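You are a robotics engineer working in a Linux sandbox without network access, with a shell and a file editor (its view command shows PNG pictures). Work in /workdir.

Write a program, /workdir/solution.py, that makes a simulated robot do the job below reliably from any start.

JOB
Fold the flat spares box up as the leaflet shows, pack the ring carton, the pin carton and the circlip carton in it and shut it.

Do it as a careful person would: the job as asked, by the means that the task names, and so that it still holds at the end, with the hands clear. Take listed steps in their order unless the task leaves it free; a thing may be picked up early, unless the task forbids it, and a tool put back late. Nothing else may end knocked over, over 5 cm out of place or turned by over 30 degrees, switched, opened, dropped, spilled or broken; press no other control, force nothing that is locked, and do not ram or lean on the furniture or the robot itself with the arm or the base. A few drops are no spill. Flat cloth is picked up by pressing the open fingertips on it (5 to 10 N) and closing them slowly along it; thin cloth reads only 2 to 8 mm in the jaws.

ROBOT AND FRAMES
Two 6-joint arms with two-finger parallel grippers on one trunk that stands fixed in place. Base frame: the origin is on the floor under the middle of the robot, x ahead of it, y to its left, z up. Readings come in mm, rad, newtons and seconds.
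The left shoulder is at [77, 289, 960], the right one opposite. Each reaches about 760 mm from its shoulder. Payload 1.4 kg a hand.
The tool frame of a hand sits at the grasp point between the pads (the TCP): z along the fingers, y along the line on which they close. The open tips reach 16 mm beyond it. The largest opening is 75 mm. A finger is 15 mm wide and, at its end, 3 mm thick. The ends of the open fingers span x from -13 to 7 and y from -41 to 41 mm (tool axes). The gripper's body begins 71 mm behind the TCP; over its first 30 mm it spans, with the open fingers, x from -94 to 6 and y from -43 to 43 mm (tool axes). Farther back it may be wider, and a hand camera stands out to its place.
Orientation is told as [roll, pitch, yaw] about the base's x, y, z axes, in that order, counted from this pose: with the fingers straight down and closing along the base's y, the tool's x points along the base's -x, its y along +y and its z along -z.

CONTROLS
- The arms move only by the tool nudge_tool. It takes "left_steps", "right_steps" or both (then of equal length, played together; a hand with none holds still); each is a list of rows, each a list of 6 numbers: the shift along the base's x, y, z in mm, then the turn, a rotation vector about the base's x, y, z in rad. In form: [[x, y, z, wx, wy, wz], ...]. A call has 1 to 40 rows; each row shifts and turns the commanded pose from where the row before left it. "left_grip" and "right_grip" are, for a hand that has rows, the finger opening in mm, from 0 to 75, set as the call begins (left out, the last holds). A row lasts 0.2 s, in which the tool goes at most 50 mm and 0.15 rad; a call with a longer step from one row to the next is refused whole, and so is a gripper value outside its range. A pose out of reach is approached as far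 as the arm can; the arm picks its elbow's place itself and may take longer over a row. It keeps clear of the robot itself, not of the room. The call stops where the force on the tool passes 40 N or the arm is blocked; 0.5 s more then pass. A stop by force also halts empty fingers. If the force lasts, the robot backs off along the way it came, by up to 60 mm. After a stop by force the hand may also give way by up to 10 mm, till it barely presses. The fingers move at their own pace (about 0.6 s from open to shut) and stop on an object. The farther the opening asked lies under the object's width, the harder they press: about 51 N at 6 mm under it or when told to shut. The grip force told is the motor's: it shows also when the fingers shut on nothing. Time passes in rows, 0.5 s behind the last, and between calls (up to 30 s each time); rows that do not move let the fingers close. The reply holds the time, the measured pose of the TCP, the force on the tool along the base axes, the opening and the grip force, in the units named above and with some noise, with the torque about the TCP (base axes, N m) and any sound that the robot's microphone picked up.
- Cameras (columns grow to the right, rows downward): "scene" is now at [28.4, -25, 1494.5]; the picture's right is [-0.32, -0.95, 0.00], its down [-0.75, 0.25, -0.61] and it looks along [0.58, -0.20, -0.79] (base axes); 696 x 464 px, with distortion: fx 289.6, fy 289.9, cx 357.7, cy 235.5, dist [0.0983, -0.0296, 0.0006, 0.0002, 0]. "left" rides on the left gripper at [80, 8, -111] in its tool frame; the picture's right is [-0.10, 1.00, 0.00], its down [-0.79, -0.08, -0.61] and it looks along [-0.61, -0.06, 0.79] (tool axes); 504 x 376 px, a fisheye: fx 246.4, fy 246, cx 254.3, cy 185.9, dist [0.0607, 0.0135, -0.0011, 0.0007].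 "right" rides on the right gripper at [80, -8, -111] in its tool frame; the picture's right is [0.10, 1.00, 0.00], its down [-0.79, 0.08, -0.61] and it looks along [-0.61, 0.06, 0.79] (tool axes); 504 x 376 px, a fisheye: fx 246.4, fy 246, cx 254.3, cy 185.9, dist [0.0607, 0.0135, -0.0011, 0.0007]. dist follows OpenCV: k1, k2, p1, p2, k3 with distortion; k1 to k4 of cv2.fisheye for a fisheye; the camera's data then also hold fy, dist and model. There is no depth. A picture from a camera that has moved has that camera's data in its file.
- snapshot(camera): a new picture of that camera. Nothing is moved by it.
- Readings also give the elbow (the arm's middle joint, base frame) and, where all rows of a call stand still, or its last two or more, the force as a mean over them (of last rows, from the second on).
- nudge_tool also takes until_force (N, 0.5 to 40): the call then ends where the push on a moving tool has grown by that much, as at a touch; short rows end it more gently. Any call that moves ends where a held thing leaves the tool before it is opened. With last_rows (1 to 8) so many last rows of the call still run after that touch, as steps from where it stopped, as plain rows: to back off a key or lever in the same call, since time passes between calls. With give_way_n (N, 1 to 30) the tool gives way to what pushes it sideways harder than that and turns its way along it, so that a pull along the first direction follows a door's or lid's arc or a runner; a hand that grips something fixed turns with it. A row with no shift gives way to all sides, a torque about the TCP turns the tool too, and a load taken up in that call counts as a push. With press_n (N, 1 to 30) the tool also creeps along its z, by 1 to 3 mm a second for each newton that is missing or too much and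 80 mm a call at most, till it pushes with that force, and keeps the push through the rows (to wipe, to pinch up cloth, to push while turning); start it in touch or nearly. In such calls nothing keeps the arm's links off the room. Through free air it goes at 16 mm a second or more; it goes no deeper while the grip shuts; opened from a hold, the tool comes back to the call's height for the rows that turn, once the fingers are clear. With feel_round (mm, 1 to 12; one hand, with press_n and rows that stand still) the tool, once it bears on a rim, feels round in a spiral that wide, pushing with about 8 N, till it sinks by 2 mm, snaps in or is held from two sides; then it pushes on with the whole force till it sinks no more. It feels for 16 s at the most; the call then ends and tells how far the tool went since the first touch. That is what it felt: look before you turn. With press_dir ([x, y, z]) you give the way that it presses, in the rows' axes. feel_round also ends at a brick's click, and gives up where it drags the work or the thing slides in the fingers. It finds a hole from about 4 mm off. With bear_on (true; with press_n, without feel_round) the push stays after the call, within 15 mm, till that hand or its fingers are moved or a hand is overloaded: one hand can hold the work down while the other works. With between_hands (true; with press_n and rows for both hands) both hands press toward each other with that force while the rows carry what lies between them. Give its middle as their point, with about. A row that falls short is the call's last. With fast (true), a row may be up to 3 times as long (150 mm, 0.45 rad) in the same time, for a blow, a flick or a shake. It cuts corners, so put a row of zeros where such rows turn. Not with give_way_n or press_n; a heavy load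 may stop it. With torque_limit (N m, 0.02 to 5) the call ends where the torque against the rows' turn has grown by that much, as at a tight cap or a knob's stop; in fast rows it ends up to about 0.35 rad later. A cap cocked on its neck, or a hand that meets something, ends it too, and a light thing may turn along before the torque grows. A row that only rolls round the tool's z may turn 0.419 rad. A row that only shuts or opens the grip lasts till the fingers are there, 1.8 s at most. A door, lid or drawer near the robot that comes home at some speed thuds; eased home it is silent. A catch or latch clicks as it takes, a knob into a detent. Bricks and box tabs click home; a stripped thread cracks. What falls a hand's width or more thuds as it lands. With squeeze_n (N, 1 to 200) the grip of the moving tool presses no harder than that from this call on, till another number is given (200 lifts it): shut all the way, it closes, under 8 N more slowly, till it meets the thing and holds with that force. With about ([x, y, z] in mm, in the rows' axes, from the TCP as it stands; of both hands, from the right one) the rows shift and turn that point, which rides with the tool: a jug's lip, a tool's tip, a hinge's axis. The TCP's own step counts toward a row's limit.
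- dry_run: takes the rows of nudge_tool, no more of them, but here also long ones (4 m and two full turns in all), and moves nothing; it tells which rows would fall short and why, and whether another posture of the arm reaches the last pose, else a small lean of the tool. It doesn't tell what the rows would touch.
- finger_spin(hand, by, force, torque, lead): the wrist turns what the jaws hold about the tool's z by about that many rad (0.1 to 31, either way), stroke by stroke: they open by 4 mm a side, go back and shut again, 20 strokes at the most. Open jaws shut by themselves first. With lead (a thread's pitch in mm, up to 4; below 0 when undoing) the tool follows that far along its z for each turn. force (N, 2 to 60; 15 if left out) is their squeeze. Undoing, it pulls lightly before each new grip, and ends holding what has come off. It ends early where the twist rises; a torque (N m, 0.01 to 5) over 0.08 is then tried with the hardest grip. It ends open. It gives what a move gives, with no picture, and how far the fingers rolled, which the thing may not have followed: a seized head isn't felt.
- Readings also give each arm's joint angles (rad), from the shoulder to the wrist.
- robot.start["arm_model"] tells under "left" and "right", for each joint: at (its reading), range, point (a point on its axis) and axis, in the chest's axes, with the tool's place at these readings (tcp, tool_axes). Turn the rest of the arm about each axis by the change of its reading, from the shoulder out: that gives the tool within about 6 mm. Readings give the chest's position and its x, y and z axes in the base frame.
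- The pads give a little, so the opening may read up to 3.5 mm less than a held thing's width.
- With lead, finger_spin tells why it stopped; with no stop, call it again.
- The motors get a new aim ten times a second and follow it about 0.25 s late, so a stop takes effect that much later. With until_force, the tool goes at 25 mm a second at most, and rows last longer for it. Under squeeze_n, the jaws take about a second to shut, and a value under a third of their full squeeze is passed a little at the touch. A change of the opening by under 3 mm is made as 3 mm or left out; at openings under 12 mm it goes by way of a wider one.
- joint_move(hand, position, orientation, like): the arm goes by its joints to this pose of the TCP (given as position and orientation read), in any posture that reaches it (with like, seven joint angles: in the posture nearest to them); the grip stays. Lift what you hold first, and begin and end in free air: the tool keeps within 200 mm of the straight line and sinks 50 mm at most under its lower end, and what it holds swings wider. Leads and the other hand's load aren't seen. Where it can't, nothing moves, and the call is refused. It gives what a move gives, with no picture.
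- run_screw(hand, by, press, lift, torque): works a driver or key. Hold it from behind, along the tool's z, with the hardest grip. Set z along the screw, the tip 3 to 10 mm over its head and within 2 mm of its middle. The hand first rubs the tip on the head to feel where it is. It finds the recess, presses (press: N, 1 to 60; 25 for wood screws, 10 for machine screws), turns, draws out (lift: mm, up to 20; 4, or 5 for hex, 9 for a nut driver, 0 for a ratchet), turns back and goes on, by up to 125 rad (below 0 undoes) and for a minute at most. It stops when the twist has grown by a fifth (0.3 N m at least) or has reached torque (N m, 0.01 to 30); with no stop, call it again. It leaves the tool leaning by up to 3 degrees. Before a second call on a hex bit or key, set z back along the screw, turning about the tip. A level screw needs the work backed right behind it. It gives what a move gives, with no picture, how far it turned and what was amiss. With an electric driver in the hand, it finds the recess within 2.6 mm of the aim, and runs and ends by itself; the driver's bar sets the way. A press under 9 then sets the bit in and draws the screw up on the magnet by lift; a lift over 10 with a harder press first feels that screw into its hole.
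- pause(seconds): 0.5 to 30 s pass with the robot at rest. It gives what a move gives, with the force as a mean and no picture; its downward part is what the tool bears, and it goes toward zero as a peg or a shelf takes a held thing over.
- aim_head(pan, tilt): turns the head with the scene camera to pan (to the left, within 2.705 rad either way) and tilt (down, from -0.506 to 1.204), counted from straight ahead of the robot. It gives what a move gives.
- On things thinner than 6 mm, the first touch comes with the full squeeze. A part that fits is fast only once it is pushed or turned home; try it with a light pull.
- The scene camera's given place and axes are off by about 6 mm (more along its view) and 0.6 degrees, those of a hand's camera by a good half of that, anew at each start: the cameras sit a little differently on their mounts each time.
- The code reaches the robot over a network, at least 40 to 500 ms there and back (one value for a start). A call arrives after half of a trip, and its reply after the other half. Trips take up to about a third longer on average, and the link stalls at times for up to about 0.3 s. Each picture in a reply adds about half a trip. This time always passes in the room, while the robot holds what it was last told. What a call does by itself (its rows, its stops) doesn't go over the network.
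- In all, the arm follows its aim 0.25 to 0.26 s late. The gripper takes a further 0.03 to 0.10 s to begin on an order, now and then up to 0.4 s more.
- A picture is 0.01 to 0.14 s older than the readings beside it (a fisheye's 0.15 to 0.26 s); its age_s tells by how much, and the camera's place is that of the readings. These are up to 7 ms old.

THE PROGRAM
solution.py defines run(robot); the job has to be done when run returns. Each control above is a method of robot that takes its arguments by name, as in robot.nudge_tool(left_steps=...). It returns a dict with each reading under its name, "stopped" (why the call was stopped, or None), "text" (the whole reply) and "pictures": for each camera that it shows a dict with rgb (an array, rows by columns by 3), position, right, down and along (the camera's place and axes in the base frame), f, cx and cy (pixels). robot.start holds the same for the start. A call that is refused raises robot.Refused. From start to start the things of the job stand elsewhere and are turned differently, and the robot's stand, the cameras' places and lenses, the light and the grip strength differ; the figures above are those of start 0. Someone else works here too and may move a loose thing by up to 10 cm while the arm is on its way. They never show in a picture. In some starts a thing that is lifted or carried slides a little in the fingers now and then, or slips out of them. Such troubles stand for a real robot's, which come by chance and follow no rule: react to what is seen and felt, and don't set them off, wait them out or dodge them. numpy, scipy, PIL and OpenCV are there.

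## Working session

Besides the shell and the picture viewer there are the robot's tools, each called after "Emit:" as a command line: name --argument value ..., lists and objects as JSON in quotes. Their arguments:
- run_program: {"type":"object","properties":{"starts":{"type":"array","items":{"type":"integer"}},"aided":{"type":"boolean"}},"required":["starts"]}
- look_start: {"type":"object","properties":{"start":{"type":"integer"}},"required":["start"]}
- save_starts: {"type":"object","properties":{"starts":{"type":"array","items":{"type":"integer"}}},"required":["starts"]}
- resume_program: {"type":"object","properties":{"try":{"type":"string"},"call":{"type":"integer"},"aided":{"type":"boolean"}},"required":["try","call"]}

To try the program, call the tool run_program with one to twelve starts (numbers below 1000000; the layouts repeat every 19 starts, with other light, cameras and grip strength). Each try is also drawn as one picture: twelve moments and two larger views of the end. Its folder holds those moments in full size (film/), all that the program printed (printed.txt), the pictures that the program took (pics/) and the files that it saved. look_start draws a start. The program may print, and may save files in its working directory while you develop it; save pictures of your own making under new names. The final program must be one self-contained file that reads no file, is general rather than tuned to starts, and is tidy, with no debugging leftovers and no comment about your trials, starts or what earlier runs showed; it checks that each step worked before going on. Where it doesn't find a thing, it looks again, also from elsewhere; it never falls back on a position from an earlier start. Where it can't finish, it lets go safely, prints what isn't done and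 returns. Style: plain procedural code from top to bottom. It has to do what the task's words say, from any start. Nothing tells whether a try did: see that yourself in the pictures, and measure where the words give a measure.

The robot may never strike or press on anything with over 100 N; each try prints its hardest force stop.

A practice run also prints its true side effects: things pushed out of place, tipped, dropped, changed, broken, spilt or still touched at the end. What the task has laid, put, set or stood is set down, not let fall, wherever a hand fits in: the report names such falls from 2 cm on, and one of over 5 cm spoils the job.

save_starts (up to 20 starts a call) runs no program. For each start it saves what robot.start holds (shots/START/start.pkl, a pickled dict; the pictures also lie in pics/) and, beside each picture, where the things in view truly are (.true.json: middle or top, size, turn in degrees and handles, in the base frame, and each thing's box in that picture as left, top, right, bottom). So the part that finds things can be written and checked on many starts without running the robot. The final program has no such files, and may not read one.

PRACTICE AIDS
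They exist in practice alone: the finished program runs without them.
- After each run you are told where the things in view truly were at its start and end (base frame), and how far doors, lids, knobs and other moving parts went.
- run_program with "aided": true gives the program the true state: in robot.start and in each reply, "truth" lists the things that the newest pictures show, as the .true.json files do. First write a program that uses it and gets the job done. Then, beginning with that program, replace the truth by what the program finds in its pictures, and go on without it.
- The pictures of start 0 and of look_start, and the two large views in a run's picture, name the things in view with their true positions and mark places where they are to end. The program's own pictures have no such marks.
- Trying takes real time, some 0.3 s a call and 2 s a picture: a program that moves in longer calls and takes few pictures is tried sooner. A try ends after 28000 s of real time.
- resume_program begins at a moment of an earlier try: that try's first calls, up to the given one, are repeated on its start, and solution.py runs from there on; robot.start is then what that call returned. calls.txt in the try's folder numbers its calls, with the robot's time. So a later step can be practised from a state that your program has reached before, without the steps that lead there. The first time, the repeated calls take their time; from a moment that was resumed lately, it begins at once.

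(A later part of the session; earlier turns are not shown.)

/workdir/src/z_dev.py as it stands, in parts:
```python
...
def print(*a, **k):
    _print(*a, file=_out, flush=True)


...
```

```bash
cd /workdir; cat src/e_survey.py src/f_plan.py
```

```text
# ---------------------------------------------------------------- finding the blank

def in_box(job, point):
    return place(box_pose(job.x), point)


def box_heading(job, way):
    """Base-frame heading of a level direction of the box frame."""
    return job.x[5] + np.arctan2(way[1], way[0])


def look(job, name):
    """Takes a picture and corrects the filter by the box's edges in it."""
    view = new_view(job, name, take_picture(job, name))
    fit = fit_box(job, view)
    view.good = fit.count >= 25 and fit.share > 0.5
    if view.good:
        absorb_fit(job, fit)
    view.fit = fit
    return view


def aim_head(job, point):
    pan = np.arctan2(point[1], point[0])
    take_reply(job, job.robot.aim_head(pan=float(pan), tilt=1.0))


def locate_blank(job):
    swing(job, {hand: park_pose(hand) for hand in HANDS}, {hand: 75 for hand in HANDS})
    for pan in (0.2, -0.3, 0.7):
        aim_head(job, [1, np.tan(pan)])
        view = new_view(job, "scene", take_picture(job, "scene"))
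        score, x, y, yaw = find_blank(job, view)
        if score < 0.5:
            continue
        job.x[[0, 1, 5]] = x, y, wrap(yaw)
        loosen(job, shift=12)
        fit = fit_box(job, view)
        if fit.share > 0.6:
            absorb_fit(job, fit)
            return
    raise Failed("the flat box was not found")


def view_pose(job, hand, target, distance, heading, lean, lean_heading):
    """The hand's pose from which its camera sees target just clear of the fingertips."""
    rot = hand_rotation(heading, lean, lean_heading)
    eye, axes = camera_mount(job, hand)
    return np.asarray(target) - rot @ (eye + distance * unit(axes @ [0, -0.2, 1])), rot


def calibrate(job, hand):
    """Looks at the flat blank from several postures, which shows the arm's and the camera's errors."""
    middle = in_box(job, [0, 30, 0])
    toward = bearing(hand, middle)
    fingers = 0
    for twist, sideways, distance in ((0, 0, 300), (0.9, 0.3, 260), (-0.9, -0.3, 260), (0, 0, 235)):
        for lean in np.arange(0, 1.0, 0.1):
            tilt = np.hypot(lean, sideways)
            pose = view_pose(job, hand, middle, distance, toward + twist, tilt, toward + np.arctan2(sideways, lean))
            pose[0][2] = max(pose[0][2], job.x[2] + 75)
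            if motor_joints(job, hand, *pose)[1] > 0.12:
                swing(job, {hand: pose}, rest=1)
                picture = take_picture(job, hand)
                if fingers < 2:
                    fingers += fit_fingers(job, hand, picture)
                fit = fit_box(job, new_view(job, hand, picture))
                if fit.share > 0.6:
                    absorb_fit(job, fit)
                break
    swing(job, {hand: park_pose(hand)})


def survey(job):
    locate_blank(job)
    for hand in HANDS:
        calibrate(job, hand)


# ---------------------------------------------------------------- keeping clear

FINGER_BALLS = np.array([[x, y, z, r] for xs, y, z, r in (
    ((-4, 3), 1.4, 13, 3), ((-8.5, -2.5, 3.5), 1.9, 7, 3.5), ((-13.5, -5.5, 3), 3, 0, 4.5),
    ((-20.5, -9, 2.5), 4.2, -9, 5.5), ((-28, -13, 2), 5.8, -20, 7), ((-39.5, -19.5, 0.5), 8.3, -34, 9.5),
    ((-63, -42, -21, -1.5), 12, -51, 13)) for x in xs])
BODY_BALLS = np.array([[x, y, -79, 18] for x in (-78, -52, -26, -1) for y in (-31, 0, 31)]
                      + [[-44, 0, z, 36] for z in (-115, -150, -180)]
                      + [[88, 0, -122, 32], [50, 0, -120, 13], [22, 0, -120, 16]])
LINK_BALLS = np.array([[3, 0.5, 42], [3, 0, 45], [2, 0.85, 42], [2, 0.65, 45], [2, 0.45, 50], [2, 0.22, 60],
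                       [2, 0, 68], [1, 0.7, 48], [1, 0.45, 48]])
RADII = np.concatenate([FINGER_BALLS[:, 3], FINGER_BALLS[:, 3], BODY_BALLS[:, 3], LINK_BALLS[:, 2]])
FINGER_SIDE = np.repeat([1, -1, 0], [len(FINGER_BALLS)] * 2 + [len(BODY_BALLS) + len(LINK_BALLS)])
NEAR_TIP = np.concatenate([FINGER_BALLS[:, 2] > -12] * 2 + [np.zeros(len(BODY_BALLS) + len(LINK_BALLS), bool)])
COARSE = ~NEAR_TIP | (RADII == 4.5)
SHELF_MIDDLE, SHELF_HALF = np.array([0.0, 0.0, 880.0]), np.array([160.0, 425.0, 30.0])


def turned(rot, points):
    return np.einsum("...ij,nj->...ni", rot, points)


def arm_balls(hand, q, position, rot, opening):
    """Middles of the balls that cover a hand at these poses, and its arm."""
    fingers = [(FINGER_BALLS[:, :3] + [0, opening / 2, 0]) * [1, side, 1] for side in (1, -1)]
    points = chain(hand, q)[2]
    first, share = LINK_BALLS[:, 0].astype(int), LINK_BALLS[:, 1:2]
    return np.concatenate([position[..., None, :] + turned(rot, np.vstack(fingers + [BODY_BALLS[:, :3]])),
                           points[..., first, :] * (1 - share) + points[..., first + 1, :] * share], -2)


def present_balls(job, hand):
    arm = job.arms[hand]
    return arm_balls(hand, arm.q, *tool_pose(job, hand), arm.opening)


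def table_height(job):
    return job.x[2] - HALF_CARD


def room_gaps(job, balls):
    """Each ball's distance from the table, the robot's shelf, the leaflet and the loose cartons."""
    shelf = np.linalg.norm(np.maximum(np.abs(balls - SHELF_MIDDLE) - SHELF_HALF, 0), axis=-1)
    shelf[..., -2:] = np.inf
    gaps = np.minimum(shelf - 6, job.leaflet[1] - balls @ job.leaflet[0])
    for middle, radius in job.obstacles.values():
        gaps = np.minimum(gaps, np.linalg.norm(balls - middle, axis=-1) - radius)
    return np.minimum(gaps, np.where(NEAR_TIP, np.inf, balls[..., 2] - table_height(job))) - RADII


def card_gaps(poses, balls, touched=(), touching=NEAR_TIP):
    """Each ball's distance from the box. Balls marked in touching may meet the touched and the flat panels."""
    gaps = np.full(balls.shape[:-1], np.inf)
    near = balls[..., :-len(LINK_BALLS) + 3, :]
    part = gaps[..., :near.shape[-2]]
    for panel, pose in zip(PANELS, poses):
        distance = panel_distance(panel, pose, near)
        if panel.name in touched:
            distance = np.where(touching[:near.shape[-2]], np.inf, distance)
        elif pose[1][2, 2] > 0.998:
            distance = np.where(NEAR_TIP[:near.shape[-2]], np.inf, distance)
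        np.minimum(part, distance, out=part)
    return gaps - RADII


def arms_gap(balls, others):
    """Least distance of each set of balls from the sets of the other arm."""
    a = balls[..., COARSE, :].astype(np.float32)
    b = others[..., COARSE, :].reshape(-1, 3).astype(np.float32)
    squares = (a * a).sum(-1)[..., None] + (b * b).sum(-1) - 2 * a @ b.T
    gaps = np.sqrt(np.maximum(squares, 0)) - np.resize(RADII[COARSE], len(b)).astype(np.float32)
    return (gaps.min(-1) - RADII[COARSE]).min(-1)


def present_panels(job):
    return panel_poses(box_pose(job.x), job.x[FOLDS])


def crowding(gap, least, ample):
    """A cost that is 0 for an ample gap, 1 for the least that will do, and soon far more below it."""
    short = np.maximum(ample - gap, 0) / (ample - least)
    return short ** 2 + 30 * np.maximum(short - 1, 0)


def path_costs(job, hand, positions, rots, opening, stages, touched=(), touching=NEAR_TIP):
    """Cost and balls of candidate paths (first axis); stages has the panels' poses at each step (second axis)."""
    q, room = motor_joints(job, hand, positions, rots)
    costs = crowding(room.min(1), 0.06, 0.35) + 40 * (np.abs(np.diff(q, axis=1)) > 1.2).any((1, 2))
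    balls = np.zeros(positions.shape[:2] + (len(RADII), 3))
    ok = costs < 8
    balls[ok] = arm_balls(hand, q[ok], positions[ok], rots[ok], opening)
    gaps = room_gaps(job, balls[ok])
    for k, poses in enumerate(stages):
        gaps[:, k] = np.minimum(gaps[:, k], card_gaps(poses, balls[ok, k], touched, touching))
    wanted = np.where(FINGER_SIDE != 0, 1.0, 2.0)
    costs[ok] += crowding((gaps / wanted).min((1, 2), initial=99), 3, 10)
    costs[~ok] += 50
    return costs, balls


def route_gap(job, hand, joints, opening):
    """Least clearance along straight moves of the joints, where the ends may be nearer to things."""
    q = np.concatenate([np.linspace(a, b, int(np.abs(b - a).max() / 0.04) + 2) for a, b in zip(joints, joints[1:])])
    position, rot = true_chain(job, hand, q, 0.0)[:2]
    balls = arm_balls(hand, q, position, rot, opening)
    gaps = np.minimum(room_gaps(job, balls), card_gaps(present_panels(job), balls)).min(1)
    gaps = np.minimum(gaps, (balls[:, NEAR_TIP, 2].min(1) - table_height(job) - 6))
    gaps = np.minimum(gaps, arms_gap(balls, present_balls(job, OTHER[hand])) - 12)
    from_end = np.minimum(np.linalg.norm(balls - balls[0], axis=-1).max(1) * 0.2 + min(gaps[0], 15),
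                          np.linalg.norm(balls - balls[-1], axis=-1).max(1) * 0.2 + min(gaps[-1], 15))
    return (gaps - np.minimum(from_end - 3, 18)).min()


def find_route(job, hand, goal, opening):
    """Joint positions through which the hand gets clear of everything to the joints goal."""
    start = job.arms[hand].q
    ends = [true_chain(job, hand, q, 0.0)[:2] for q in (start, goal)]
    random = np.random.default_rng(0)
    best = (-np.inf, None)
    for attempt in range(250):
        route = [start]
        if attempt:
            for end, q in zip(ends, (start, goal)):
                reach = min(25 + 2.5 * attempt, 170)
                inward = unit((ARM_BASE[hand] - end[0]) * [1, 1, 0])
                shift = reach * (EZ * random.uniform(0.4, 1) + inward * random.uniform(0, 0.7)
                                 + random.normal(0, 0.35, 3) * [1, 1, 0] * (attempt > 8))
                via, room = motor_joints(job, hand, end[0] + shift, end[1])
                route.append(via if room > 0.03 else q + [0, -reach / 600, 0, 0, 0, 0])
            if attempt > 60 and attempt % 2:
                route.insert(2, motor_joints(job, hand, *park_pose(hand))[0] + random.normal(0, 0.2, 6))
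        route.append(goal)
        gap = route_gap(job, hand, route, opening)
        if gap >= 0:
            return route
        if gap > best[0]:
            best = (gap, route)
    if best[0] < -10:
        raise Failed(f"no clear way was found for the {hand} hand")
    return best[1]


def travel(job, hand, pose, grip=None, speed=1.0):
    """Takes a free hand to a pose by a clear route."""
    goal, room = motor_joints(job, hand, *pose)
    if room < -0.03:
        raise Failed(f"the {hand} hand cannot reach where it is needed")
    opening = job.arms[hand].opening
    route = find_route(job, hand, goal, opening if grip is None else max(grip, opening))
    fine = np.concatenate([np.linspace(a, b, 30) for a, b in zip(route, route[1:])])
    tips = chain(hand, fine)[0]
    length = np.r_[0, np.cumsum(np.maximum(np.abs(np.diff(fine, axis=0)).max(1) / 0.1,
                                           np.linalg.norm(np.diff(tips, axis=0), axis=1) / 34) + 1e-6)] / speed
    share = np.sin(np.linspace(0, 1.25, int(length[-1] * 1.2) + 3)[1:]) / np.sin(1.25)
    q = np.stack([np.interp(share * length[-1], length, fine[:, j]) for j in range(6)], 1)
    if follow(job, {hand: true_chain(job, hand, q, 0.0)[:2]}, {hand: grip}, free=True):
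        raise Failed(f"the {hand} hand met something on its way")


def stand_off(job, hand, distance=30.0):
    """Draws a hand back from what it touches."""
    position, rot = tool_pose(job, hand)
    job.arms[hand].holds = None
    for way in (EZ - 0.6 * rot[:, 2], EZ + unit((ARM_BASE[hand] - position) * [1, 1, 0]), -rot[:, 2]):
        goal = (position + distance * unit(way), rot)
        if motor_joints(job, hand, *goal)[1] > 0:
            break
    follow(job, {hand: line((position, rot), goal, 12)}, free=True)


def park(job, hand):
    if job.arms[hand].holds:
        stand_off(job, hand)
    if np.linalg.norm(tool_pose(job, hand)[0] - park_pose(hand)[0]) > 40:
        travel(job, hand, park_pose(hand))


# ---------------------------------------------------------------- holding the box down

def claw_points(opening, sides=(1, -1)):
    """Points along the edges of the fingers' ends."""
    z = np.r_[np.arange(16, 6, -0.5), np.arange(6, -26, -1.5)]
    back, front, thick = (np.interp(-z, -FINGER[:, 0], FINGER[:, k]) for k in (1, 2, 3))
    edges = [np.stack([x, y, z], 1) for x in (back, front) for y in (0 * thick, thick)]
    edges += [np.array([[x, y, 16] for x in np.linspace(-5, 6, 12) for y in (0, 1.25, 2.5)])]
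    return np.vstack([(np.vstack(edges) + [0, opening / 2, 0]) * [1, side, 1] for side in sides])


def lowest_point(rot, opening=0.0):
    """The tool's point that is lowest at each of these rotations."""
    points = claw_points(opening)
    points = points[points[:, 2] == 16]
    return points[turned(rot, points)[..., 2].argmin(-1)]


def hold_choices(job, hand, spots, stages):
    """Ways in which the hand could press on the spots (box frame) while the box goes through stages."""
    point = in_box(job, spots)
    toward = bearing(hand, point.mean(0))
    twist, lean, sideways = grid_points([-1.5, -1, -0.5, 0, 0.5, 1, 1.5], [0, 0.2, 0.4, 0.55, 0.7, 0.85],
                                        [-0.5, -0.25, 0, 0.25, 0.5]).T
    rots = hand_rotation(toward + twist, np.hypot(lean, sideways), toward + np.arctan2(sideways, lean))
    positions = point[:, None] - np.einsum("nij,nj->ni", rots, lowest_point(rots))
    spot, pick = np.divmod(np.arange(len(spots) * len(rots)), len(rots))
    positions, rots = positions.reshape(-1, 1, 3), rots[pick][:, None]
    costs, balls = path_costs(job, hand, positions, rots, 0, stages[:1])
    costs += 0.5 * np.hypot(lean, sideways)[pick] ** 2 + 0.03 * twist[pick] ** 2
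    keep = np.flatnonzero(costs < 6)
    gaps = np.min([card_gaps(poses, balls[keep, 0]).min(-1, initial=99) for poses in stages], 0)
    return SimpleNamespace(spots=np.asarray(spots, float)[spot[keep]], rots=rots[keep, 0], balls=balls[keep, 0],
                           costs=costs[keep] + crowding(gaps, 4, 14))


def press_down(job, hand, spot, rot, force):
    """Holds the box down with the shut fingers of one hand."""
    tip = lowest_point(rot)
    if job.arms[hand].holds:
        stand_off(job, hand)
    travel(job, hand, at_tip(in_box(job, spot) + 22 * EZ, rot, tip), 0)
    path = line(tool_pose(job, hand), at_tip(in_box(job, spot), rot, tip), tip=tip, rows=3)
    path = joined(path, *[(path[0][-1:], path[1][-1:])] * 3)
    if follow(job, {hand: path}, pushes={hand: -force * np.array([0, 0, 0.1, 0.3, 0.65, 1])[:, None] * EZ}):
        raise Failed(f"the {hand} hand could not hold the box down")
    job.arms[hand].holds = SimpleNamespace(spot=spot)


def pair_up(job, options, spots, stages, spot_cost):
    """Picks the best of the working hand's options that leaves the other hand a way to hold the box."""
    choices, best = {}, None
    for option in sorted(options, key=lambda o: o.cost):
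        if best and option.cost >= best.total:
            break
        helper = OTHER[option.hand]
        if helper not in choices:
            choices[helper] = hold_choices(job, helper, spots, stages)
            choices[helper].costs += 0.3
            held = job.arms[helper].holds
            if held and np.linalg.norm(spots - held.spot, axis=1).min() < 1:
                balls = present_balls(job, helper)
                gap = min(card_gaps(poses, balls).min() for poses in stages)
                for key, value in (("spots", held.spot), ("rots", np.zeros((3, 3))), ("balls", balls),
                                   ("costs", crowding(gap, 4, 14))):
                    setattr(choices[helper], key, np.concatenate([getattr(choices[helper], key), [value]]))
        holds = choices[helper]
        if len(holds.costs) == 0:
            continue
        costs = holds.costs + spot_cost(holds.spots, option)
        order = np.argsort(costs)[:700]
        costs = costs[order] + crowding(arms_gap(holds.balls[order], option.balls), 15, 50)
        option.total = option.cost + costs.min()
        pick = order[costs.argmin()]
        option.spot, option.hold_rot = holds.spots[pick], holds.rots[pick]
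        if best is None or option.total < best.total:
            best = option
    return best


def best_few(costs, balls, count=8):
    """Indices of the cheapest candidates whose hands lie well apart."""
    costs, picks = costs.copy(), []
    body = balls[:, balls.shape[1] // 2, [-len(LINK_BALLS) - 3, -len(LINK_BALLS) - 4]].reshape(len(balls), -1)
    while len(picks) < count and len(costs) and costs.min() < 12:
        picks.append(costs.argmin())
        costs[np.linalg.norm(body - body[picks[-1]], axis=1) < 75] = np.inf
    return picks


def take_hold(job, plan, force=14.0):
    """Puts the helping hand where the plan wants it, if it is not there yet."""
    helper = OTHER[plan.hand]
    if job.arms[plan.hand].holds:
        stand_off(job, plan.hand)
    if plan.hold_rot.any():
        pose = at_tip(in_box(job, plan.spot), plan.hold_rot)
        balls = arm_balls(helper, motor_joints(job, helper, *pose)[0], *pose, 0)
        if arms_gap(balls, present_balls(job, plan.hand)) < 45:
            park(job, plan.hand)
        press_down(job, helper, plan.spot, plan.hold_rot, force)
```

```bash
cd /workdir; cat src/g_fold.py src/z_dev.py dev/common.py dev/x4.py dev/offline.py; cat /tmp/t1.py
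```

```text
# ---------------------------------------------------------------- bending creases

CREASE_MOMENT = 0.92  # N mm for each mm of crease, while it yields
KEPT_SHARE = 0.58     # of the angle at which a crease is held for some seconds


def crease_length(name):
    panel = PANELS[INDEX[name]]
    on_crease = panel.corners[np.abs((panel.corners - panel.point[:2]) @ panel.way[:2]) < 0.1]
    return np.linalg.norm(on_crease[0] - on_crease[-1])


def folded(job, **angles):
    """The panels' poses with some creases at other angles. Keys are panel names."""
    folds = job.x[FOLDS].copy()
    for name, angle in angles.items():
        folds[INDEX[name] - 1] = angle
    return panel_poses(box_pose(job.x), folds)


def tool_choices(toward, tilts, leans, twists):
    """Rotations whose fingertips tilt toward a heading and lean across it."""
    tilt, lean, twist = grid_points(tilts, leans, twists).T * DEG
    return spin(2, toward) @ spin(1, -tilt) @ spin(0, lean) @ spin(2, twist) @ DOWN


def heading_of(way):
    return np.arctan2(way[1], way[0])


def edge_contact(rots, opening, inward):
    """For fingers that stand on the table and push the card's edge: the tool's point that meets the edge's
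    foot, and by how much (rad) they overhang the edge."""
    points = turned(rots, claw_points(opening))
    heights = points[..., 2] - points[..., 2].min(1, keepdims=True)
    lead = points @ inward
    front = np.stack([np.where(heights <= h, lead, -np.inf).max(1) for h in (0.9, 3.0, 7.0)], 1)
    overhang = np.arctan(np.maximum((front[:, 1] - front[:, 0]) / 2.1, (front[:, 2] - front[:, 1]) / 4))
    rows = np.arange(len(rots))
    pick = np.where(heights <= 3, lead, -np.inf).argmax(1)
    return np.einsum("nji,nj->ni", rots, points[rows, pick] - heights[rows, pick, None] * EZ), overhang


def lift_arc(job, crease, edge, spot, rises):
    """Where the foot of an edge lies as the crease is bent further by rises, and the way out from the crease."""
    stages = [folded(job, **{crease: fold(job, crease) + rise}) for rise in rises]
    points = np.array([place(poses[INDEX[edge]], [*spot, -HALF_CARD]) for poses in stages])
    return stages, points, np.array([poses[INDEX[crease]][1] @ PANELS[INDEX[crease]].way for poses in stages])


def plan_lift(job, crease, edge, spots, holds, rise=45 * DEG, steepest=35 * DEG):
    options = []
    for spot in spots:
        stages, points, ways = lift_arc(job, crease, edge, spot, [0, 0, rise])
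        points[0] += 12 * ways[0] + 20 * EZ
        choices = tool_choices(heading_of(-ways[0]), np.arange(-35, 15, 7), np.arange(-45, 46, 15),
                               np.arange(0, 360, 30))
        for opening in LIFT_OPENINGS:
            tips, overhang = edge_contact(choices, opening, -ways[0])
            keep = (overhang < steepest) & (overhang >= LIFT_MIN)
            rots = np.repeat(choices[keep, None], len(points), 1)
            positions = points - np.einsum("nkij,nj->nki", rots, tips[keep])
            for hand in HANDS:
                costs, balls = path_costs(job, hand, positions, rots, opening, stages, [edge])
                costs += 2 * (overhang[keep] / (30 * DEG)) ** 2 + 0.6 * (1 + rots[:, 0, 2, 2])
                options += [SimpleNamespace(hand=hand, cost=costs[i], balls=balls[i], rot=rots[i, 0],
                                            tip=tips[keep][i], opening=opening, at=spot, overhang=overhang[keep][i])
                            for i in best_few(costs, balls, 5)]
    along = PANELS[INDEX[crease]].axis[:2]
    plan = pair_up(job, options, holds, stages[1:],
                   lambda held, option: (np.abs((held[:, :2] - option.at) @ along) / 90) ** 2)
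    if plan:
        plan.crease, plan.edge, plan.rise = crease, edge, rise
    return plan


def through(job, hand, points, rot, tip, forces=None, **options):
    """Takes the tool's point tip through points, one for each row."""
    points = np.asarray(points, float)
    path = (points - rot @ tip, np.repeat(rot[None], len(points), 0))
    return follow(job, {hand: path}, pushes=None if forces is None else {hand: forces}, **options)


def lift_edge(job, plan, thrust=7.0):
    """Pushes a fingertip against an edge that lies on the table and carries it up by friction."""
    hand, rot, tip = plan.hand, plan.rot, plan.tip
    take_hold(job, plan)
    rises = plan.rise * np.array([0, 0.12, 0.3, 0.5, 0.75, 1])
    _, points, ways = lift_arc(job, plan.crease, plan.edge, plan.at, rises)
    travel(job, hand, at_tip(points[0] + 12 * ways[0] + 20 * EZ, rot, tip), plan.opening)
    glance(job, hand)
    _, points, ways = lift_arc(job, plan.crease, plan.edge, plan.at, rises)
    out = unit(ways[0] * [1, 1, 0])
    foot = np.r_[points[0, :2], table_height(job)]
    settle(job, hand, at_tip(foot + 9 * out + 9 * EZ, rot, tip), tip, 2.5, 2)
    through(job, hand, [foot + a * out + b * EZ for a, b in ((9, 4), (9, 0), (9, 0), (5, 0), (1, 0), (0, 0), (0, 0))],
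            rot, tip, [-a * out - b * EZ for a, b in ((0, 0), (0, 1), (0, 3), (1, 3), (2, 3), (thrust / 2, 3),
                                                     (thrust, 2))], rest=1)
    miss = tip_place(job, hand, tip) - points[0]
    print('      contact', plan.hand, 'out %.1f up %.1f' % (miss @ out, miss[2]))
    lever = (np.r_[plan.at, 0] - PANELS[INDEX[plan.crease]].point) @ PANELS[INDEX[plan.crease]].way
    if miss @ out > -14:
        ups = np.cross(np.cross(ways, EZ), ways)
        forces = (CREASE_MOMENT * crease_length(plan.crease) / lever * np.minimum(rises / 0.2, 1)[:, None] * unit(ups)
                  - thrust * np.array([1, 1, 1, 0.85, 0.65, 0.4])[:, None] * ways)
        through(job, hand, points[1:] + miss * [1, 1, 0], rot, tip, forces[1:] + 1.5 * EZ, rest=2)
        miss2 = tip_place(job, hand, tip) - points[-1] - miss * [1, 1, 0]
        print('      lifted', plan.crease, 'miss radial %.1f tang %.1f' % (miss2 @ ways[-1], miss2 @ unit(ups[-1])), trs())
    here = tip_place(job, hand, tip)
    clear = max(here[2], points[-1, 2]) + 4
    through(job, hand, [np.r_[(here + (foot + 14 * out - here) * s)[:2], here[2] + (clear - here[2]) * s]
                        for s in (0.1, 0.4, 0.7, 1)], rot, tip, free=True)
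    expect(job, plan.crease, fold(job, plan.crease) + 0.4 * plan.rise, 8 * DEG)


def touch_positions(rots, points, edge_point, outward, push, depth):
    """Tool positions at which the finger (its points) reaches depth past a panel's edge and just touches it."""
    along = np.cross(outward, push)
    axis = rots[..., 2] - (rots[..., 2] @ along)[:, None] * along
    inward = np.where((axis @ push < 0)[:, None], unit(axis), -outward)
    sideways = np.cross(along, -inward)
    cloud = turned(rots, points)
    deep, lead = np.einsum("cnj,cj->cn", cloud, inward), np.einsum("cnj,cj->cn", cloud, sideways)
    deepest = deep.max(1)
    counted = deep > deepest[:, None] - depth
    lead = np.where(counted, lead, -np.inf)
    near = np.exp((lead - lead.max(1, keepdims=True)) / 0.7)
    middle = (near * (cloud @ along)).sum(1) / near.sum(1)
    return (edge_point + inward * (depth - deepest)[:, None] - sideways * (lead.max(1) + HALF_CARD)[:, None]
            - along * middle[:, None])


def stroke_positions(job, stroke, spot, rots, points, stages):
    """Tool positions (candidate, stage) of a push on a panel."""
    positions = []
    for poses in stages:
        origin, axes = poses[INDEX[stroke.panel]]
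        position = touch_positions(rots, points, place((origin, axes), [*spot, 0]), axes @ stroke.outward,
                                   axes[:, 2], stroke.depth)
        low = position[:, 2] + turned(rots, points[points[:, 2] == 16])[..., 2].min(1) - table_height(job)
        positions.append(position + np.maximum(4 - low, 0)[:, None] * EZ)
    return np.stack(positions, 1)


def stroke_stages(job, stroke, count):
    keys = np.linspace(0, 1, len(stroke.keys))
    return [folded(job, **{name: np.interp(s, keys, [key[name] for key in stroke.keys]) for name in stroke.keys[0]})
            for s in np.linspace(0, 1, count)]


def entry_shift(stroke, stages, rots):
    """From where the finger first touches to where it waits, clear of the panel."""
    push = stages[0][INDEX[stroke.panel]][1][:, 2]
    across = push - (rots[..., 2] @ push)[..., None] * rots[..., 2]
    return -9 * unit(across * [1, 1, 0])


def plan_stroke(job, stroke, holds):
    stages = stroke_stages(job, stroke, 5)
    toward = heading_of(sum(poses[INDEX[stroke.panel]][1][:, 2] for poses in stages))
    choices = tool_choices(toward, np.arange(-42, 43, 14), np.arange(-42, 43, 14), np.arange(0, 360, 30))
    choices = choices[choices[:, 2, 2] < -0.65]
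    options = []
    for hand in HANDS:
        middle = place(stages[2][INDEX[stroke.panel]], [*stroke.spots[0], 0])
        near = choices[motor_joints(job, hand, middle - choices @ TIP, choices)[1] > -0.3]
        points = claw_points(0)[::3]
        for spot in stroke.spots:
            positions = stroke_positions(job, stroke, spot, near, points, stages)
            waiting = positions[:, 0] + entry_shift(stroke, stages, near)
            positions = np.concatenate([(waiting + 25 * EZ)[:, None], positions], 1)
            rots = np.repeat(near[:, None], positions.shape[1], 1)
            costs, balls = path_costs(job, hand, positions, rots, 0, stages[:1] + stages, stroke.touched,
                                      FINGER_SIDE != 0)
            costs += 1.5 * (1 + near[:, 2, 2]) + stroke.spot_cost(spot)
            for k, poses in enumerate(stages):
                axes = poses[INDEX[stroke.panel]][1]
                reach = positions[:, k + 1] + near @ TIP - place(poses[INDEX[stroke.panel]], [*spot, 0])
                costs += 0.12 * (np.linalg.norm(reach, axis=1) / stroke.depth - 1) ** 2
                costs += 2.0 * (k < 2) * np.maximum(-(near[:, :, 2] @ axes[:, 2]) - 0.85, 0)
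            options += [SimpleNamespace(hand=hand, cost=costs[i], balls=balls[i], rot=near[i], at=spot)
                        for i in best_few(costs, balls, 6)]
    plan = pair_up(job, options, holds, stages, lambda held, option: stroke.hold_cost(held, option.at))
    if plan:
        plan.stroke = stroke
    return plan


def play_stroke(job, plan):
    """Pushes a panel round with the shut fingers, holds it till the crease has set, and lets it come back."""
    hand, rot, stroke = plan.hand, plan.rot, plan.stroke
    take_hold(job, plan)
    origin = np.zeros(3)
    for last in (False, True):
        stages = stroke_stages(job, stroke, stroke.rows)
        positions = stroke_positions(job, stroke, plan.at, rot[None], claw_points(0), stages)[0]
        waiting = positions[0] + entry_shift(stroke, stages, rot)
        if not last:
            travel(job, hand, (waiting + 25 * EZ, rot), 0)
            glance(job, hand)
    settle(job, hand, (waiting + 22 * EZ, rot), within=2.5, tries=2)
    pushes = np.array([poses[INDEX[stroke.panel]][1][:, 2] for poses in stages])
    sizes = stroke.force * np.minimum(np.arange(len(stages)) / 3, 1)
    through(job, hand, [waiting + 12 * EZ, waiting + 4 * EZ, waiting, *positions], rot, origin,
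            np.vstack([np.zeros((3, 3)), sizes[:, None] * pushes]), rest=1)
    force = stroke.force
    for _ in range(3):
        short = (positions[-1] - tool_pose(job, hand)[0]) @ pushes[-1]
        print('      stroke', stroke.panel, hand, 'short %.1f' % short, 'miss', local(box_pose(job.x), tool_pose(job, hand)[0]) - local(box_pose(job.x), positions[-1]), 'force %.1f' % force, trs())
        if short < 2 or force > 1.9 * stroke.force:
            break
        force += min(0.2 * short, 0.4 * stroke.force)
        through(job, hand, positions[-1:], rot, origin, force * pushes[-1:], rest=1)
    take_reply(job, job.robot.pause(seconds=3))
    print('      held', trs())
    back = np.arange(len(stages) - 2, int(stroke.back * len(stages)) - 1, -1)
    fading = stroke.force * np.linspace(0.7, -0.3, len(back)).clip(0)
    leaving = positions[back[-1]] - 5 * pushes[back[-1]] * [1, 1, 0]
    through(job, hand, [*positions[back], leaving, leaving + 12 * EZ, leaving + 26 * EZ], rot, origin,
            np.vstack([fading[:, None] * pushes[back], np.zeros((3, 3))]), free=True)


# ---------------------------------------------------------------- DEV HARNESS
import pickle, copy, base64, time, traceback
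np.set_printoptions(precision=1, suppress=True, linewidth=200)
DEV = SimpleNamespace(calls=0, log=[], truth={}, views=[], npic=0)


_out = open('out.txt', 'w')
_print = print


def print(*a, **k):
    _print(*a, file=_out, flush=True)


class Proxy:
    def __init__(self, robot):
        self._r = robot
        self.start = robot.start
        self.Refused = robot.Refused

    def __getattr__(self, name):
        f = getattr(self._r, name)

        def call(**kw):
            DEV.calls += 1
            r = f(**kw)
            if name == 'snapshot':
                DEV.truth = {}
            for t in r.get('truth', []) or []:
                DEV.truth[t['name'].replace('flat spares box ', '')] = t
            DEV.log.append((DEV.calls, name, kw, {k: v for k, v in r.items() if k != 'pictures'}))
            if name != 'snapshot':
                extra = [l for l in r['text'].split('\n') if not l.startswith(('clock', 'left_', 'right_', 'chest', 'head pan', 'left joints', 'right joints', 'stops so far'))]
                if extra:
                    print('   [%d]' % DEV.calls, ' | '.join(extra)[:260])
            return r
        return call


TRUE_NAMES = ['left side', 'left front ear', 'left back ear', 'right side', 'right front ear', 'right back ear', 'front wall', 'wall top', 'inner wall', 'back wall', 'lid', 'lid flap', 'left lid wing', 'right lid wing']
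SHORT = ['s-', 'fe-', 'be-', 's+', 'fe+', 'be+', 'fr', 'rim', 'in', 'bk', 'lid', 'flp', 'w-', 'w+']


def frozen(job):
    return {k: copy.deepcopy(v) for k, v in vars(job).items() if k not in ('robot', 'reply')}


def show(job, label=''):
    t = DEV.truth
    s = '%4d %-14s' % (DEV.calls, label)
    s += ' box %.0f %.0f %.1f y%.1f' % (*job.x[:3], job.x[5] / DEG)
    if 'flat spares box' in t:
        b = t['flat spares box']
        s += ' (%.0f %.0f %.0f y%.0f t%.0f)' % (*b['centre'], b['yaw'], b['tilt'])
    for n, k, a in zip(TRUE_NAMES, SHORT, job.x[FOLDS] / DEG):
        tr = t.get(n, {}).get('now')
        if abs(a) > 1 or (tr and abs(tr) > 1):
            s += ' %s %.0f' % (k, a) + ('/%.0f' % tr if tr is not None else '')
    print(s)


_new_view = new_view


def new_view(job, name, picture):
    ok, buf = cv2.imencode('.png', picture['rgb'])
    DEV.views.append((DEV.calls, name, {k: v for k, v in picture.items() if k != 'rgb'}, buf, frozen(job), dict(DEV.truth)))
    return _new_view(job, name, picture)


def ckpt(job, label):
    pickle.dump((DEV.calls, frozen(job)), open('ckpt_%s.pkl' % label, 'wb'))
    print('--- %s at call %d, clock %.0f' % (label, DEV.calls, job.reply.get('clock', 0)))


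def dev_job(robot):
    robot = Proxy(robot)
    if RESUME is None:
        return new_job(robot), None
    label, blob = RESUME
    DEV.calls, state = pickle.loads(base64.b64decode(blob))
    return SimpleNamespace(robot=robot, reply=robot.start, **state), label


def run(robot):
    job, label = dev_job(robot)
    try:
        for name, step in DEV_STEPS:
            if label is not None and name != label:
                continue
            label = None
            ckpt(job, name)
            step(job)
        ckpt(job, 'end')
    except Exception:
        print(traceback.format_exc(limit=-4))
    finally:
        pickle.dump((DEV.log, DEV.views), open('log.pkl', 'wb'))
def tipbox(job,h,T=TIP): return local(box_pose(job.x),tip_place(job,h,T))
def tr(name): return DEV.truth.get(TRUE_NAMES[SHORT.index(name)],{}).get('now',np.nan)
def tb(): return DEV.truth['flat spares box']['centre']+[DEV.truth['flat spares box']['yaw'],DEV.truth['flat spares box']['tilt']]
def go_above(job,h,pt,rot,grip,height=60,T=TIP):
    swing(job,{h:at_tip(in_box(job,np.array(pt)+[0,0,height]),rot,T)},{h:grip},rest=1)
def wait(job,s): take_reply(job,job.robot.pause(seconds=s))
def cheat(job):
    for n,k in zip(TRUE_NAMES,PANELS[1:]):
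        t=DEV.truth.get(n,{}).get('now')
        if t is not None: expect(job,k.name,t*DEG,2*DEG)
def trs(): return ' '.join('%s %.0f'%(k,tr(k)) for k in SHORT if abs(tr(k))>1)
def glance(job,hand):
    cheat(job); loosen(job,2.5); v=look(job,hand); show(job,'%s %.2f/%d'%(hand,v.fit.share,v.fit.count))
def describe(job,p):
    if p is None: print('   no plan'); return
    B=box_pose(job.x)[1]
    print('   plan',p.hand,'cost %.2f total %.2f'%(p.cost,p.total),'at',p.at,'z',(B.T@p.rot[:,2]*100).round(),'x',(B.T@p.rot[:,0]*100).round(),'open',getattr(p,'opening',0),'over %.0f'%(getattr(p,'overhang',0)/DEG),'hold',p.spot[:2],(B.T@p.hold_rot[:,2]*100).round())
LIFT_OPENINGS=(0,); LIFT_MIN=-1
FLOOR=grid_points([-70,-35,0,35,70],[-45,0,45],[1.5])
def wall_stroke(job,s,top):
    name='side'+TAG[s]
    return SimpleNamespace(panel=name,keys=[{name:fold(job,name)},{name:top}],spots=[np.array([s*144.6,v]) for v in (0,-40,40)],outward=s*EX,depth=11,
        touched=[name],spot_cost=lambda spot:0.0,hold_cost=lambda held,at:((held[:,1]-at[1])/150)**2,rows=14,force=3.2,back=0.25)
def sides(job):
    job.leaflet=(unit([1,0,-.25]),unit([1,0,-.25])@[job.x[0]+235,0,740])
    for s in (-1,1):
        name='side'+TAG[s]
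        for k in range(3):
            t=time.process_time()
            p=plan_lift(job,name,name,[np.array([s*144.6,v]) for v in (0,-40,40)],FLOOR); describe(job,p); print('   cpu %.1f'%(time.process_time()-t))
            lift_edge(job,p); glance(job,p.hand)
            if fold(job,name)>10*DEG: break
        t=time.process_time()
        p=plan_stroke(job,wall_stroke(job,s,140*DEG),FLOOR); describe(job,p); print('   cpu %.1f'%(time.process_time()-t))
        play_stroke(job,p); glance(job,p.hand)
DEV_STEPS=[('survey',survey),('sides',sides)]
"""loads the built solution without running it; make(start) gives a job at the true layout"""
import sys,pickle,json,glob,os
os.chdir('/tmp'); src=open('/workdir/solution.py').read(); exec(compile(src,'solution.py','exec')); print=_print
def make(s):
    st=pickle.load(open(f'/workdir/shots/{s}/start.pkl','rb')); job=new_job(SimpleNamespace(start=st))
    T={}
    for f in glob.glob(f'/workdir/shots/{s}/**/*.true.json',recursive=True):
        for t in json.load(open(f))['things']: T[t['name']]=t
    b=T['flat spares box']; job.x[[0,1,5]]=*b['centre'][:2],b['yaw']*DEG
    n=unit([1,0,-.25]) if s not in (5,18) else unit([.707,.707,-.25])
    job.leaflet=(n,n@(np.r_[job.x[:2],740]+235*unit(n*[1,1,0])))
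    job.obstacles={k:(np.array(t['centre']),np.hypot(*t['size'][:2])/2) for k,t in T.items() if 'carton' in k}
    for h in HANDS: job.arms[h].q=solve_joints(h,*park_pose(h))[0]
    return job
exec(open('/workdir/dev/offline.py').read())
for s0 in (4,7,14):
    job=make(s0); print('start',s0)
    for s in (-1,1):
        name='side'+TAG[s]; t=time.time()
        describe(job,plan_lift(job,name,name,[np.array([s*144.6,v]) for v in (0,-40,40)],FLOOR)); expect(job,name,.3,.1); t1=time.time()
        describe(job,plan_stroke(job,wall_stroke(job,s,140*DEG),FLOOR)); expect(job,name,1.4,.1); print(t1-t,time.time()-t1)
```

View /workdir/start0/pics/000_scene.png

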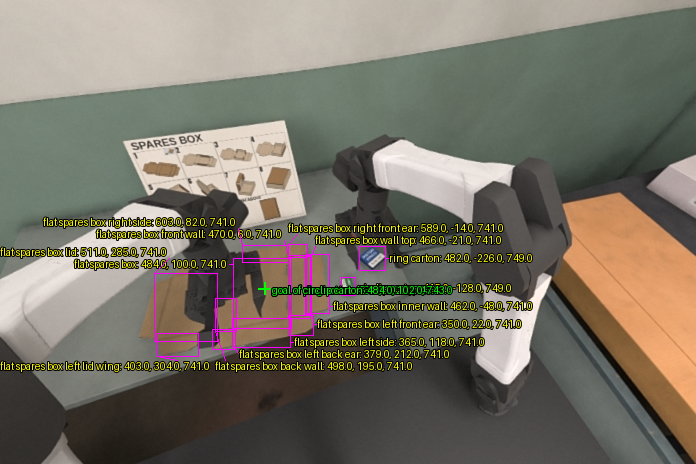

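```bash
cd /workdir; ls runs pics shots/0 shots/0/pics; python3 - <<'E'
import json,glob
for f in sorted(glob.glob('/workdir/shots/4/**/*.true.json',recursive=True))[:3]:
    print(f)
    for t in json.load(open(f))['things']: print('  ',{k:v for k,v in t.items() if k!='box'})
E
```

```text
pics:
tops.png

runs:
002_start0
003_start4
004_start4
005_start0
006_start7
007_start4
008_start4
009_start4
010_start4
011_start4
012_start4
013_start4
014_start4
015_start4

shots/0:
pics
start.pkl

shots/0/pics:
000_left.json
000_left.png
000_left.true.json
000_right.json
000_right.png
000_right.true.json
000_scene.json
000_scene.png
000_scene.true.json
/workdir/shots/4/pics/000_left.true.json
   {'name': 'flat spares box', 'centre': [372.0, 136.0, 741.0], 'size': [193.0, 143.0, 3.0], 'yaw': 2.0, 'tilt': 0, 'foot_top_z': [740.0, 743.0]}
   {'name': 'ring carton', 'centre': [448.0, -132.0, 749.0], 'size': [56.0, 56.0, 18.0], 'yaw': 167.0, 'tilt': 0, 'foot_top_z': [740.0, 758.0]}
   {'name': 'flat spares box inside', 'top': [372.0, 137.0, 743.0], 'size': [166.0, 106.0], 'yaw': 2.0}
   {'name': 'pin carton', 'centre': [535.0, -189.0, 750.0], 'size': [54.0, 22.0, 20.0], 'yaw': -83.0, 'tilt': 0, 'foot_top_z': [740.0, 760.0]}
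   {'name': 'circlip carton', 'centre': [525.0, -75.0, 749.0], 'size': [40.0, 30.0, 18.0], 'yaw': -74.0, 'tilt': 0, 'foot_top_z': [740.0, 758.0]}
   {'name': 'flat spares box left side', 'centre': [251.0, 132.0, 741.0], 'moves': 'turns', 'axis': [-0.03, 1.0, 0.0], 'pivot': [275.0, 132.0, 741.0], 'now': 0.0, 'shut_open': [90.0, 0.0]}
   {'name': 'flat spares box left front ear', 'centre': [255.0, 34.0, 741.0], 'handles': [[265.0, 12.0, 741.0]], 'moves': 'turns', 'axis': [-1.0, -0.03, 0.0], 'pivot': [253.0, 63.0, 741.0], 'now': -0.0, 'shut_open': [90.0, 0.0]}
   {'name': 'flat spares box front wall', 'centre': [375.0, 40.0, 741.0], 'moves': 'turns', 'axis': [-1.0, -0.03, 0.0], 'pivot': [374.0, 64.0, 741.0], 'now': -0.0, 'shut_open': [90.0, 0.0]}
   {'name': 'flat spares box wall top', 'centre': [376.0, 13.0, 741.0], 'moves': 'turns', 'axis': [-1.0, -0.03, 0.0], 'pivot': [376.0, 16.0, 741.0], 'now': -0.0, 'shut_open': [90.0, 0.0]}
   {'name': 'flat spares box inner wall', 'centre': [377.0, -14.0, 741.0], 'handles': [[377.0, -30.0, 741.0]], 'moves': 'turns', 'axis': [-1.0, -0.03, 0.0], 'pivot': [376.0, 9.0, 741.0], 'now': -0.0, 'shut_open': [90.0, 0.0]}
   {'name': 'flat spares box left back ear', 'centre': [248.0, 227.0, 741.0], 'handles': [[257.0, 248.0, 741.0]], 'moves': 'turns', 'axis': [1.0, 0.03, 0.0], 'pivot': [248.0, 200.0, 741.0], 'now': 0.0, 'shut_open': [90.0, 0.0]}
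   {'name': 'flat spares box back wall', 'centre': [369.0, 231.0, 741.0], 'moves': 'turns', 'axis': [1.0, 0.03, 0.0], 'pivot': [369.0, 207.0, 741.0], 'now': -0.0, 'shut_open': [90.0, 0.0]}
   {'name': 'flat spares box right side', 'centre': [492.0, 140.0, 741.0], 'moves': 'turns', 'axis': [0.03, -1.0, 0.0], 'pivot': [468.0, 139.0, 741.0], 'now': 0.0, 'shut_open': [90.0, 0.0]}
   {'name': 'flat spares box right front ear', 'centre': [496.0, 42.0, 741.0], 'handles': [[492.0, 19.0, 741.0]], 'moves': 'turns', 'axis': [-1.0, -0.03, 0.0], 'pivot': [495.0, 72.0, 741.0], 'now': -0.0, 'shut_open': [90.0, 0.0]}
   {'name': 'flat spares box right back ear', 'centre': [489.0, 235.0, 741.0], 'handles': [[484.0, 255.0, 741.0]], 'moves': 'turns', 'axis': [1.0, 0.03, 0.0], 'pivot': [491.0, 208.0, 741.0], 'now': 0.0, 'shut_open': [90.0, 0.0]}
   {'name': 'flat spares box left lid wing', 'centre': [255.0, 321.0, 741.0], 'handles': [[241.0, 332.0, 741.0]], 'moves': 'turns', 'axis': [-0.03, 1.0, 0.0], 'pivot': [274.0, 319.0, 741.0], 'now': 0.0, 'shut_open': [90.0, 0.0]}
/workdir/shots/4/pics/000_right.true.json
   {'name': 'flat spares box', 'centre': [372.0, 136.0, 741.0], 'size': [193.0, 143.0, 3.0], 'yaw': 2.0, 'tilt': 0, 'foot_top_z': [740.0, 743.0]}
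   {'name': 'ring carton', 'centre': [448.0, -132.0, 749.0], 'size': [56.0, 56.0, 18.0], 'yaw': 167.0, 'tilt': 0, 'foot_top_z': [740.0, 758.0]}
   {'name': 'flat spares box inside', 'top': [372.0, 137.0, 743.0], 'size': [166.0, 106.0], 'yaw': 2.0}
   {'name': 'pin carton', 'centre': [535.0, -189.0, 750.0], 'size': [54.0, 22.0, 20.0], 'yaw': -83.0, 'tilt': 0, 'foot_top_z': [740.0, 760.0]}
   {'name': 'circlip carton', 'centre': [525.0, -75.0, 749.0], 'size': [40.0, 30.0, 18.0], 'yaw': -74.0, 'tilt': 0, 'foot_top_z': [740.0, 758.0]}
   {'name': 'flat spares box left side', 'centre': [251.0, 132.0, 741.0], 'moves': 'turns', 'axis': [-0.03, 1.0, 0.0], 'pivot': [275.0, 132.0, 741.0], 'now': 0.0, 'shut_open': [90.0, 0.0]}
   {'name': 'flat spares box left front ear', 'centre': [255.0, 34.0, 741.0], 'handles': [[265.0, 12.0, 741.0]], 'moves': 'turns', 'axis': [-1.0, -0.03, 0.0], 'pivot': [253.0, 63.0, 741.0], 'now': -0.0, 'shut_open': [90.0, 0.0]}
   {'name': 'flat spares box front wall', 'centre': [375.0, 40.0, 741.0], 'moves': 'turns', 'axis': [-1.0, -0.03, 0.0], 'pivot': [374.0, 64.0, 741.0], 'now': -0.0, 'shut_open': [90.0, 0.0]}
   {'name': 'flat spares box wall top', 'centre': [376.0, 13.0, 741.0], 'moves': 'turns', 'axis': [-1.0, -0.03, 0.0], 'pivot': [376.0, 16.0, 741.0], 'now': -0.0, 'shut_open': [90.0, 0.0]}
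   {'name': 'flat spares box inner wall', 'centre': [377.0, -14.0, 741.0], 'handles': [[377.0, -30.0, 741.0]], 'moves': 'turns', 'axis': [-1.0, -0.03, 0.0], 'pivot': [376.0, 9.0, 741.0], 'now': -0.0, 'shut_open': [90.0, 0.0]}
   {'name': 'flat spares box left back ear', 'centre': [248.0, 227.0, 741.0], 'handles': [[257.0, 248.0, 741.0]], 'moves': 'turns', 'axis': [1.0, 0.03, 0.0], 'pivot': [248.0, 200.0, 741.0], 'now': 0.0, 'shut_open': [90.0, 0.0]}
   {'name': 'flat spares box back wall', 'centre': [369.0, 231.0, 741.0], 'moves': 'turns', 'axis': [1.0, 0.03, 0.0], 'pivot': [369.0, 207.0, 741.0], 'now': -0.0, 'shut_open': [90.0, 0.0]}
   {'name': 'flat spares box right side', 'centre': [492.0, 140.0, 741.0], 'moves': 'turns', 'axis': [0.03, -1.0, 0.0], 'pivot': [468.0, 139.0, 741.0], 'now': 0.0, 'shut_open': [90.0, 0.0]}
   {'name': 'flat spares box right front ear', 'centre': [496.0, 42.0, 741.0], 'handles': [[492.0, 19.0, 741.0]], 'moves': 'turns', 'axis': [-1.0, -0.03, 0.0], 'pivot': [495.0, 72.0, 741.0], 'now': -0.0, 'shut_open': [90.0, 0.0]}
   {'name': 'flat spares box right back ear', 'centre': [489.0, 235.0, 741.0], 'handles': [[484.0, 255.0, 741.0]], 'moves': 'turns', 'axis': [1.0, 0.03, 0.0], 'pivot': [491.0, 208.0, 741.0], 'now': 0.0, 'shut_open': [90.0, 0.0]}
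   {'name': 'flat spares box left lid wing', 'centre': [255.0, 321.0, 741.0], 'handles': [[241.0, 332.0, 741.0]], 'moves': 'turns', 'axis': [-0.03, 1.0, 0.0], 'pivot': [274.0, 319.0, 741.0], 'now': 0.0, 'shut_open': [90.0, 0.0]}
/workdir/shots/4/pics/000_scene.true.json
   {'name': 'flat spares box', 'centre': [372.0, 136.0, 741.0], 'size': [193.0, 143.0, 3.0], 'yaw': 2.0, 'tilt': 0, 'foot_top_z': [740.0, 743.0]}
   {'name': 'ring carton', 'centre': [448.0, -132.0, 749.0], 'size': [56.0, 56.0, 18.0], 'yaw': 167.0, 'tilt': 0, 'foot_top_z': [740.0, 758.0]}
   {'name': 'flat spares box inside', 'top': [372.0, 137.0, 743.0], 'size': [166.0, 106.0], 'yaw': 2.0}
   {'name': 'pin carton', 'centre': [535.0, -189.0, 750.0], 'size': [54.0, 22.0, 20.0], 'yaw': -83.0, 'tilt': 0, 'foot_top_z': [740.0, 760.0]}
   {'name': 'circlip carton', 'centre': [525.0, -75.0, 749.0], 'size': [40.0, 30.0, 18.0], 'yaw': -74.0, 'tilt': 0, 'foot_top_z': [740.0, 758.0]}
   {'name': 'flat spares box left side', 'centre': [251.0, 132.0, 741.0], 'moves': 'turns', 'axis': [-0.03, 1.0, 0.0], 'pivot': [275.0, 132.0, 741.0], 'now': 0.0, 'shut_open': [90.0, 0.0]}
   {'name': 'flat spares box left front ear', 'centre': [255.0, 34.0, 741.0], 'handles': [[265.0, 12.0, 741.0]], 'moves': 'turns', 'axis': [-1.0, -0.03, 0.0], 'pivot': [253.0, 63.0, 741.0], 'now': -0.0, 'shut_open': [90.0, 0.0]}
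   {'name': 'flat spares box front wall', 'centre': [375.0, 40.0, 741.0], 'moves': 'turns', 'axis': [-1.0, -0.03, 0.0], 'pivot': [374.0, 64.0, 741.0], 'now': -0.0, 'shut_open': [90.0, 0.0]}
   {'name': 'flat spares box wall top', 'centre': [376.0, 13.0, 741.0], 'moves': 'turns', 'axis': [-1.0, -0.03, 0.0], 'pivot': [376.0, 16.0, 741.0], 'now': -0.0, 'shut_open': [90.0, 0.0]}
   {'name': 'flat spares box inner wall', 'centre': [377.0, -14.0, 741.0], 'handles': [[377.0, -30.0, 741.0]], 'moves': 'turns', 'axis': [-1.0, -0.03, 0.0], 'pivot': [376.0, 9.0, 741.0], 'now': -0.0, 'shut_open': [90.0, 0.0]}
   {'name': 'flat spares box left back ear', 'centre': [248.0, 227.0, 741.0], 'handles': [[257.0, 248.0, 741.0]], 'moves': 'turns', 'axis': [1.0, 0.03, 0.0], 'pivot': [248.0, 200.0, 741.0], 'now': 0.0, 'shut_open': [90.0, 0.0]}
   {'name': 'flat spares box back wall', 'centre': [369.0, 231.0, 741.0], 'moves': 'turns', 'axis': [1.0, 0.03, 0.0], 'pivot': [369.0, 207.0, 741.0], 'now': -0.0, 'shut_open': [90.0, 0.0]}
   {'name': 'flat spares box right side', 'centre': [492.0, 140.0, 741.0], 'moves': 'turns', 'axis': [0.03, -1.0, 0.0], 'pivot': [468.0, 139.0, 741.0], 'now': 0.0, 'shut_open': [90.0, 0.0]}
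   {'name': 'flat spares box right front ear', 'centre': [496.0, 42.0, 741.0], 'handles': [[492.0, 19.0, 741.0]], 'moves': 'turns', 'axis': [-1.0, -0.03, 0.0], 'pivot': [495.0, 72.0, 741.0], 'now': -0.0, 'shut_open': [90.0, 0.0]}
   {'name': 'flat spares box right back ear', 'centre': [489.0, 235.0, 741.0], 'handles': [[484.0, 255.0, 741.0]], 'moves': 'turns', 'axis': [1.0, 0.03, 0.0], 'pivot': [491.0, 208.0, 741.0], 'now': 0.0, 'shut_open': [90.0, 0.0]}
   {'name': 'flat spares box left lid wing', 'centre': [255.0, 321.0, 741.0], 'handles': [[241.0, 332.0, 741.0]], 'moves': 'turns', 'axis': [-0.03, 1.0, 0.0], 'pivot': [274.0, 319.0, 741.0], 'now': 0.0, 'shut_open': [90.0, 0.0]}
```

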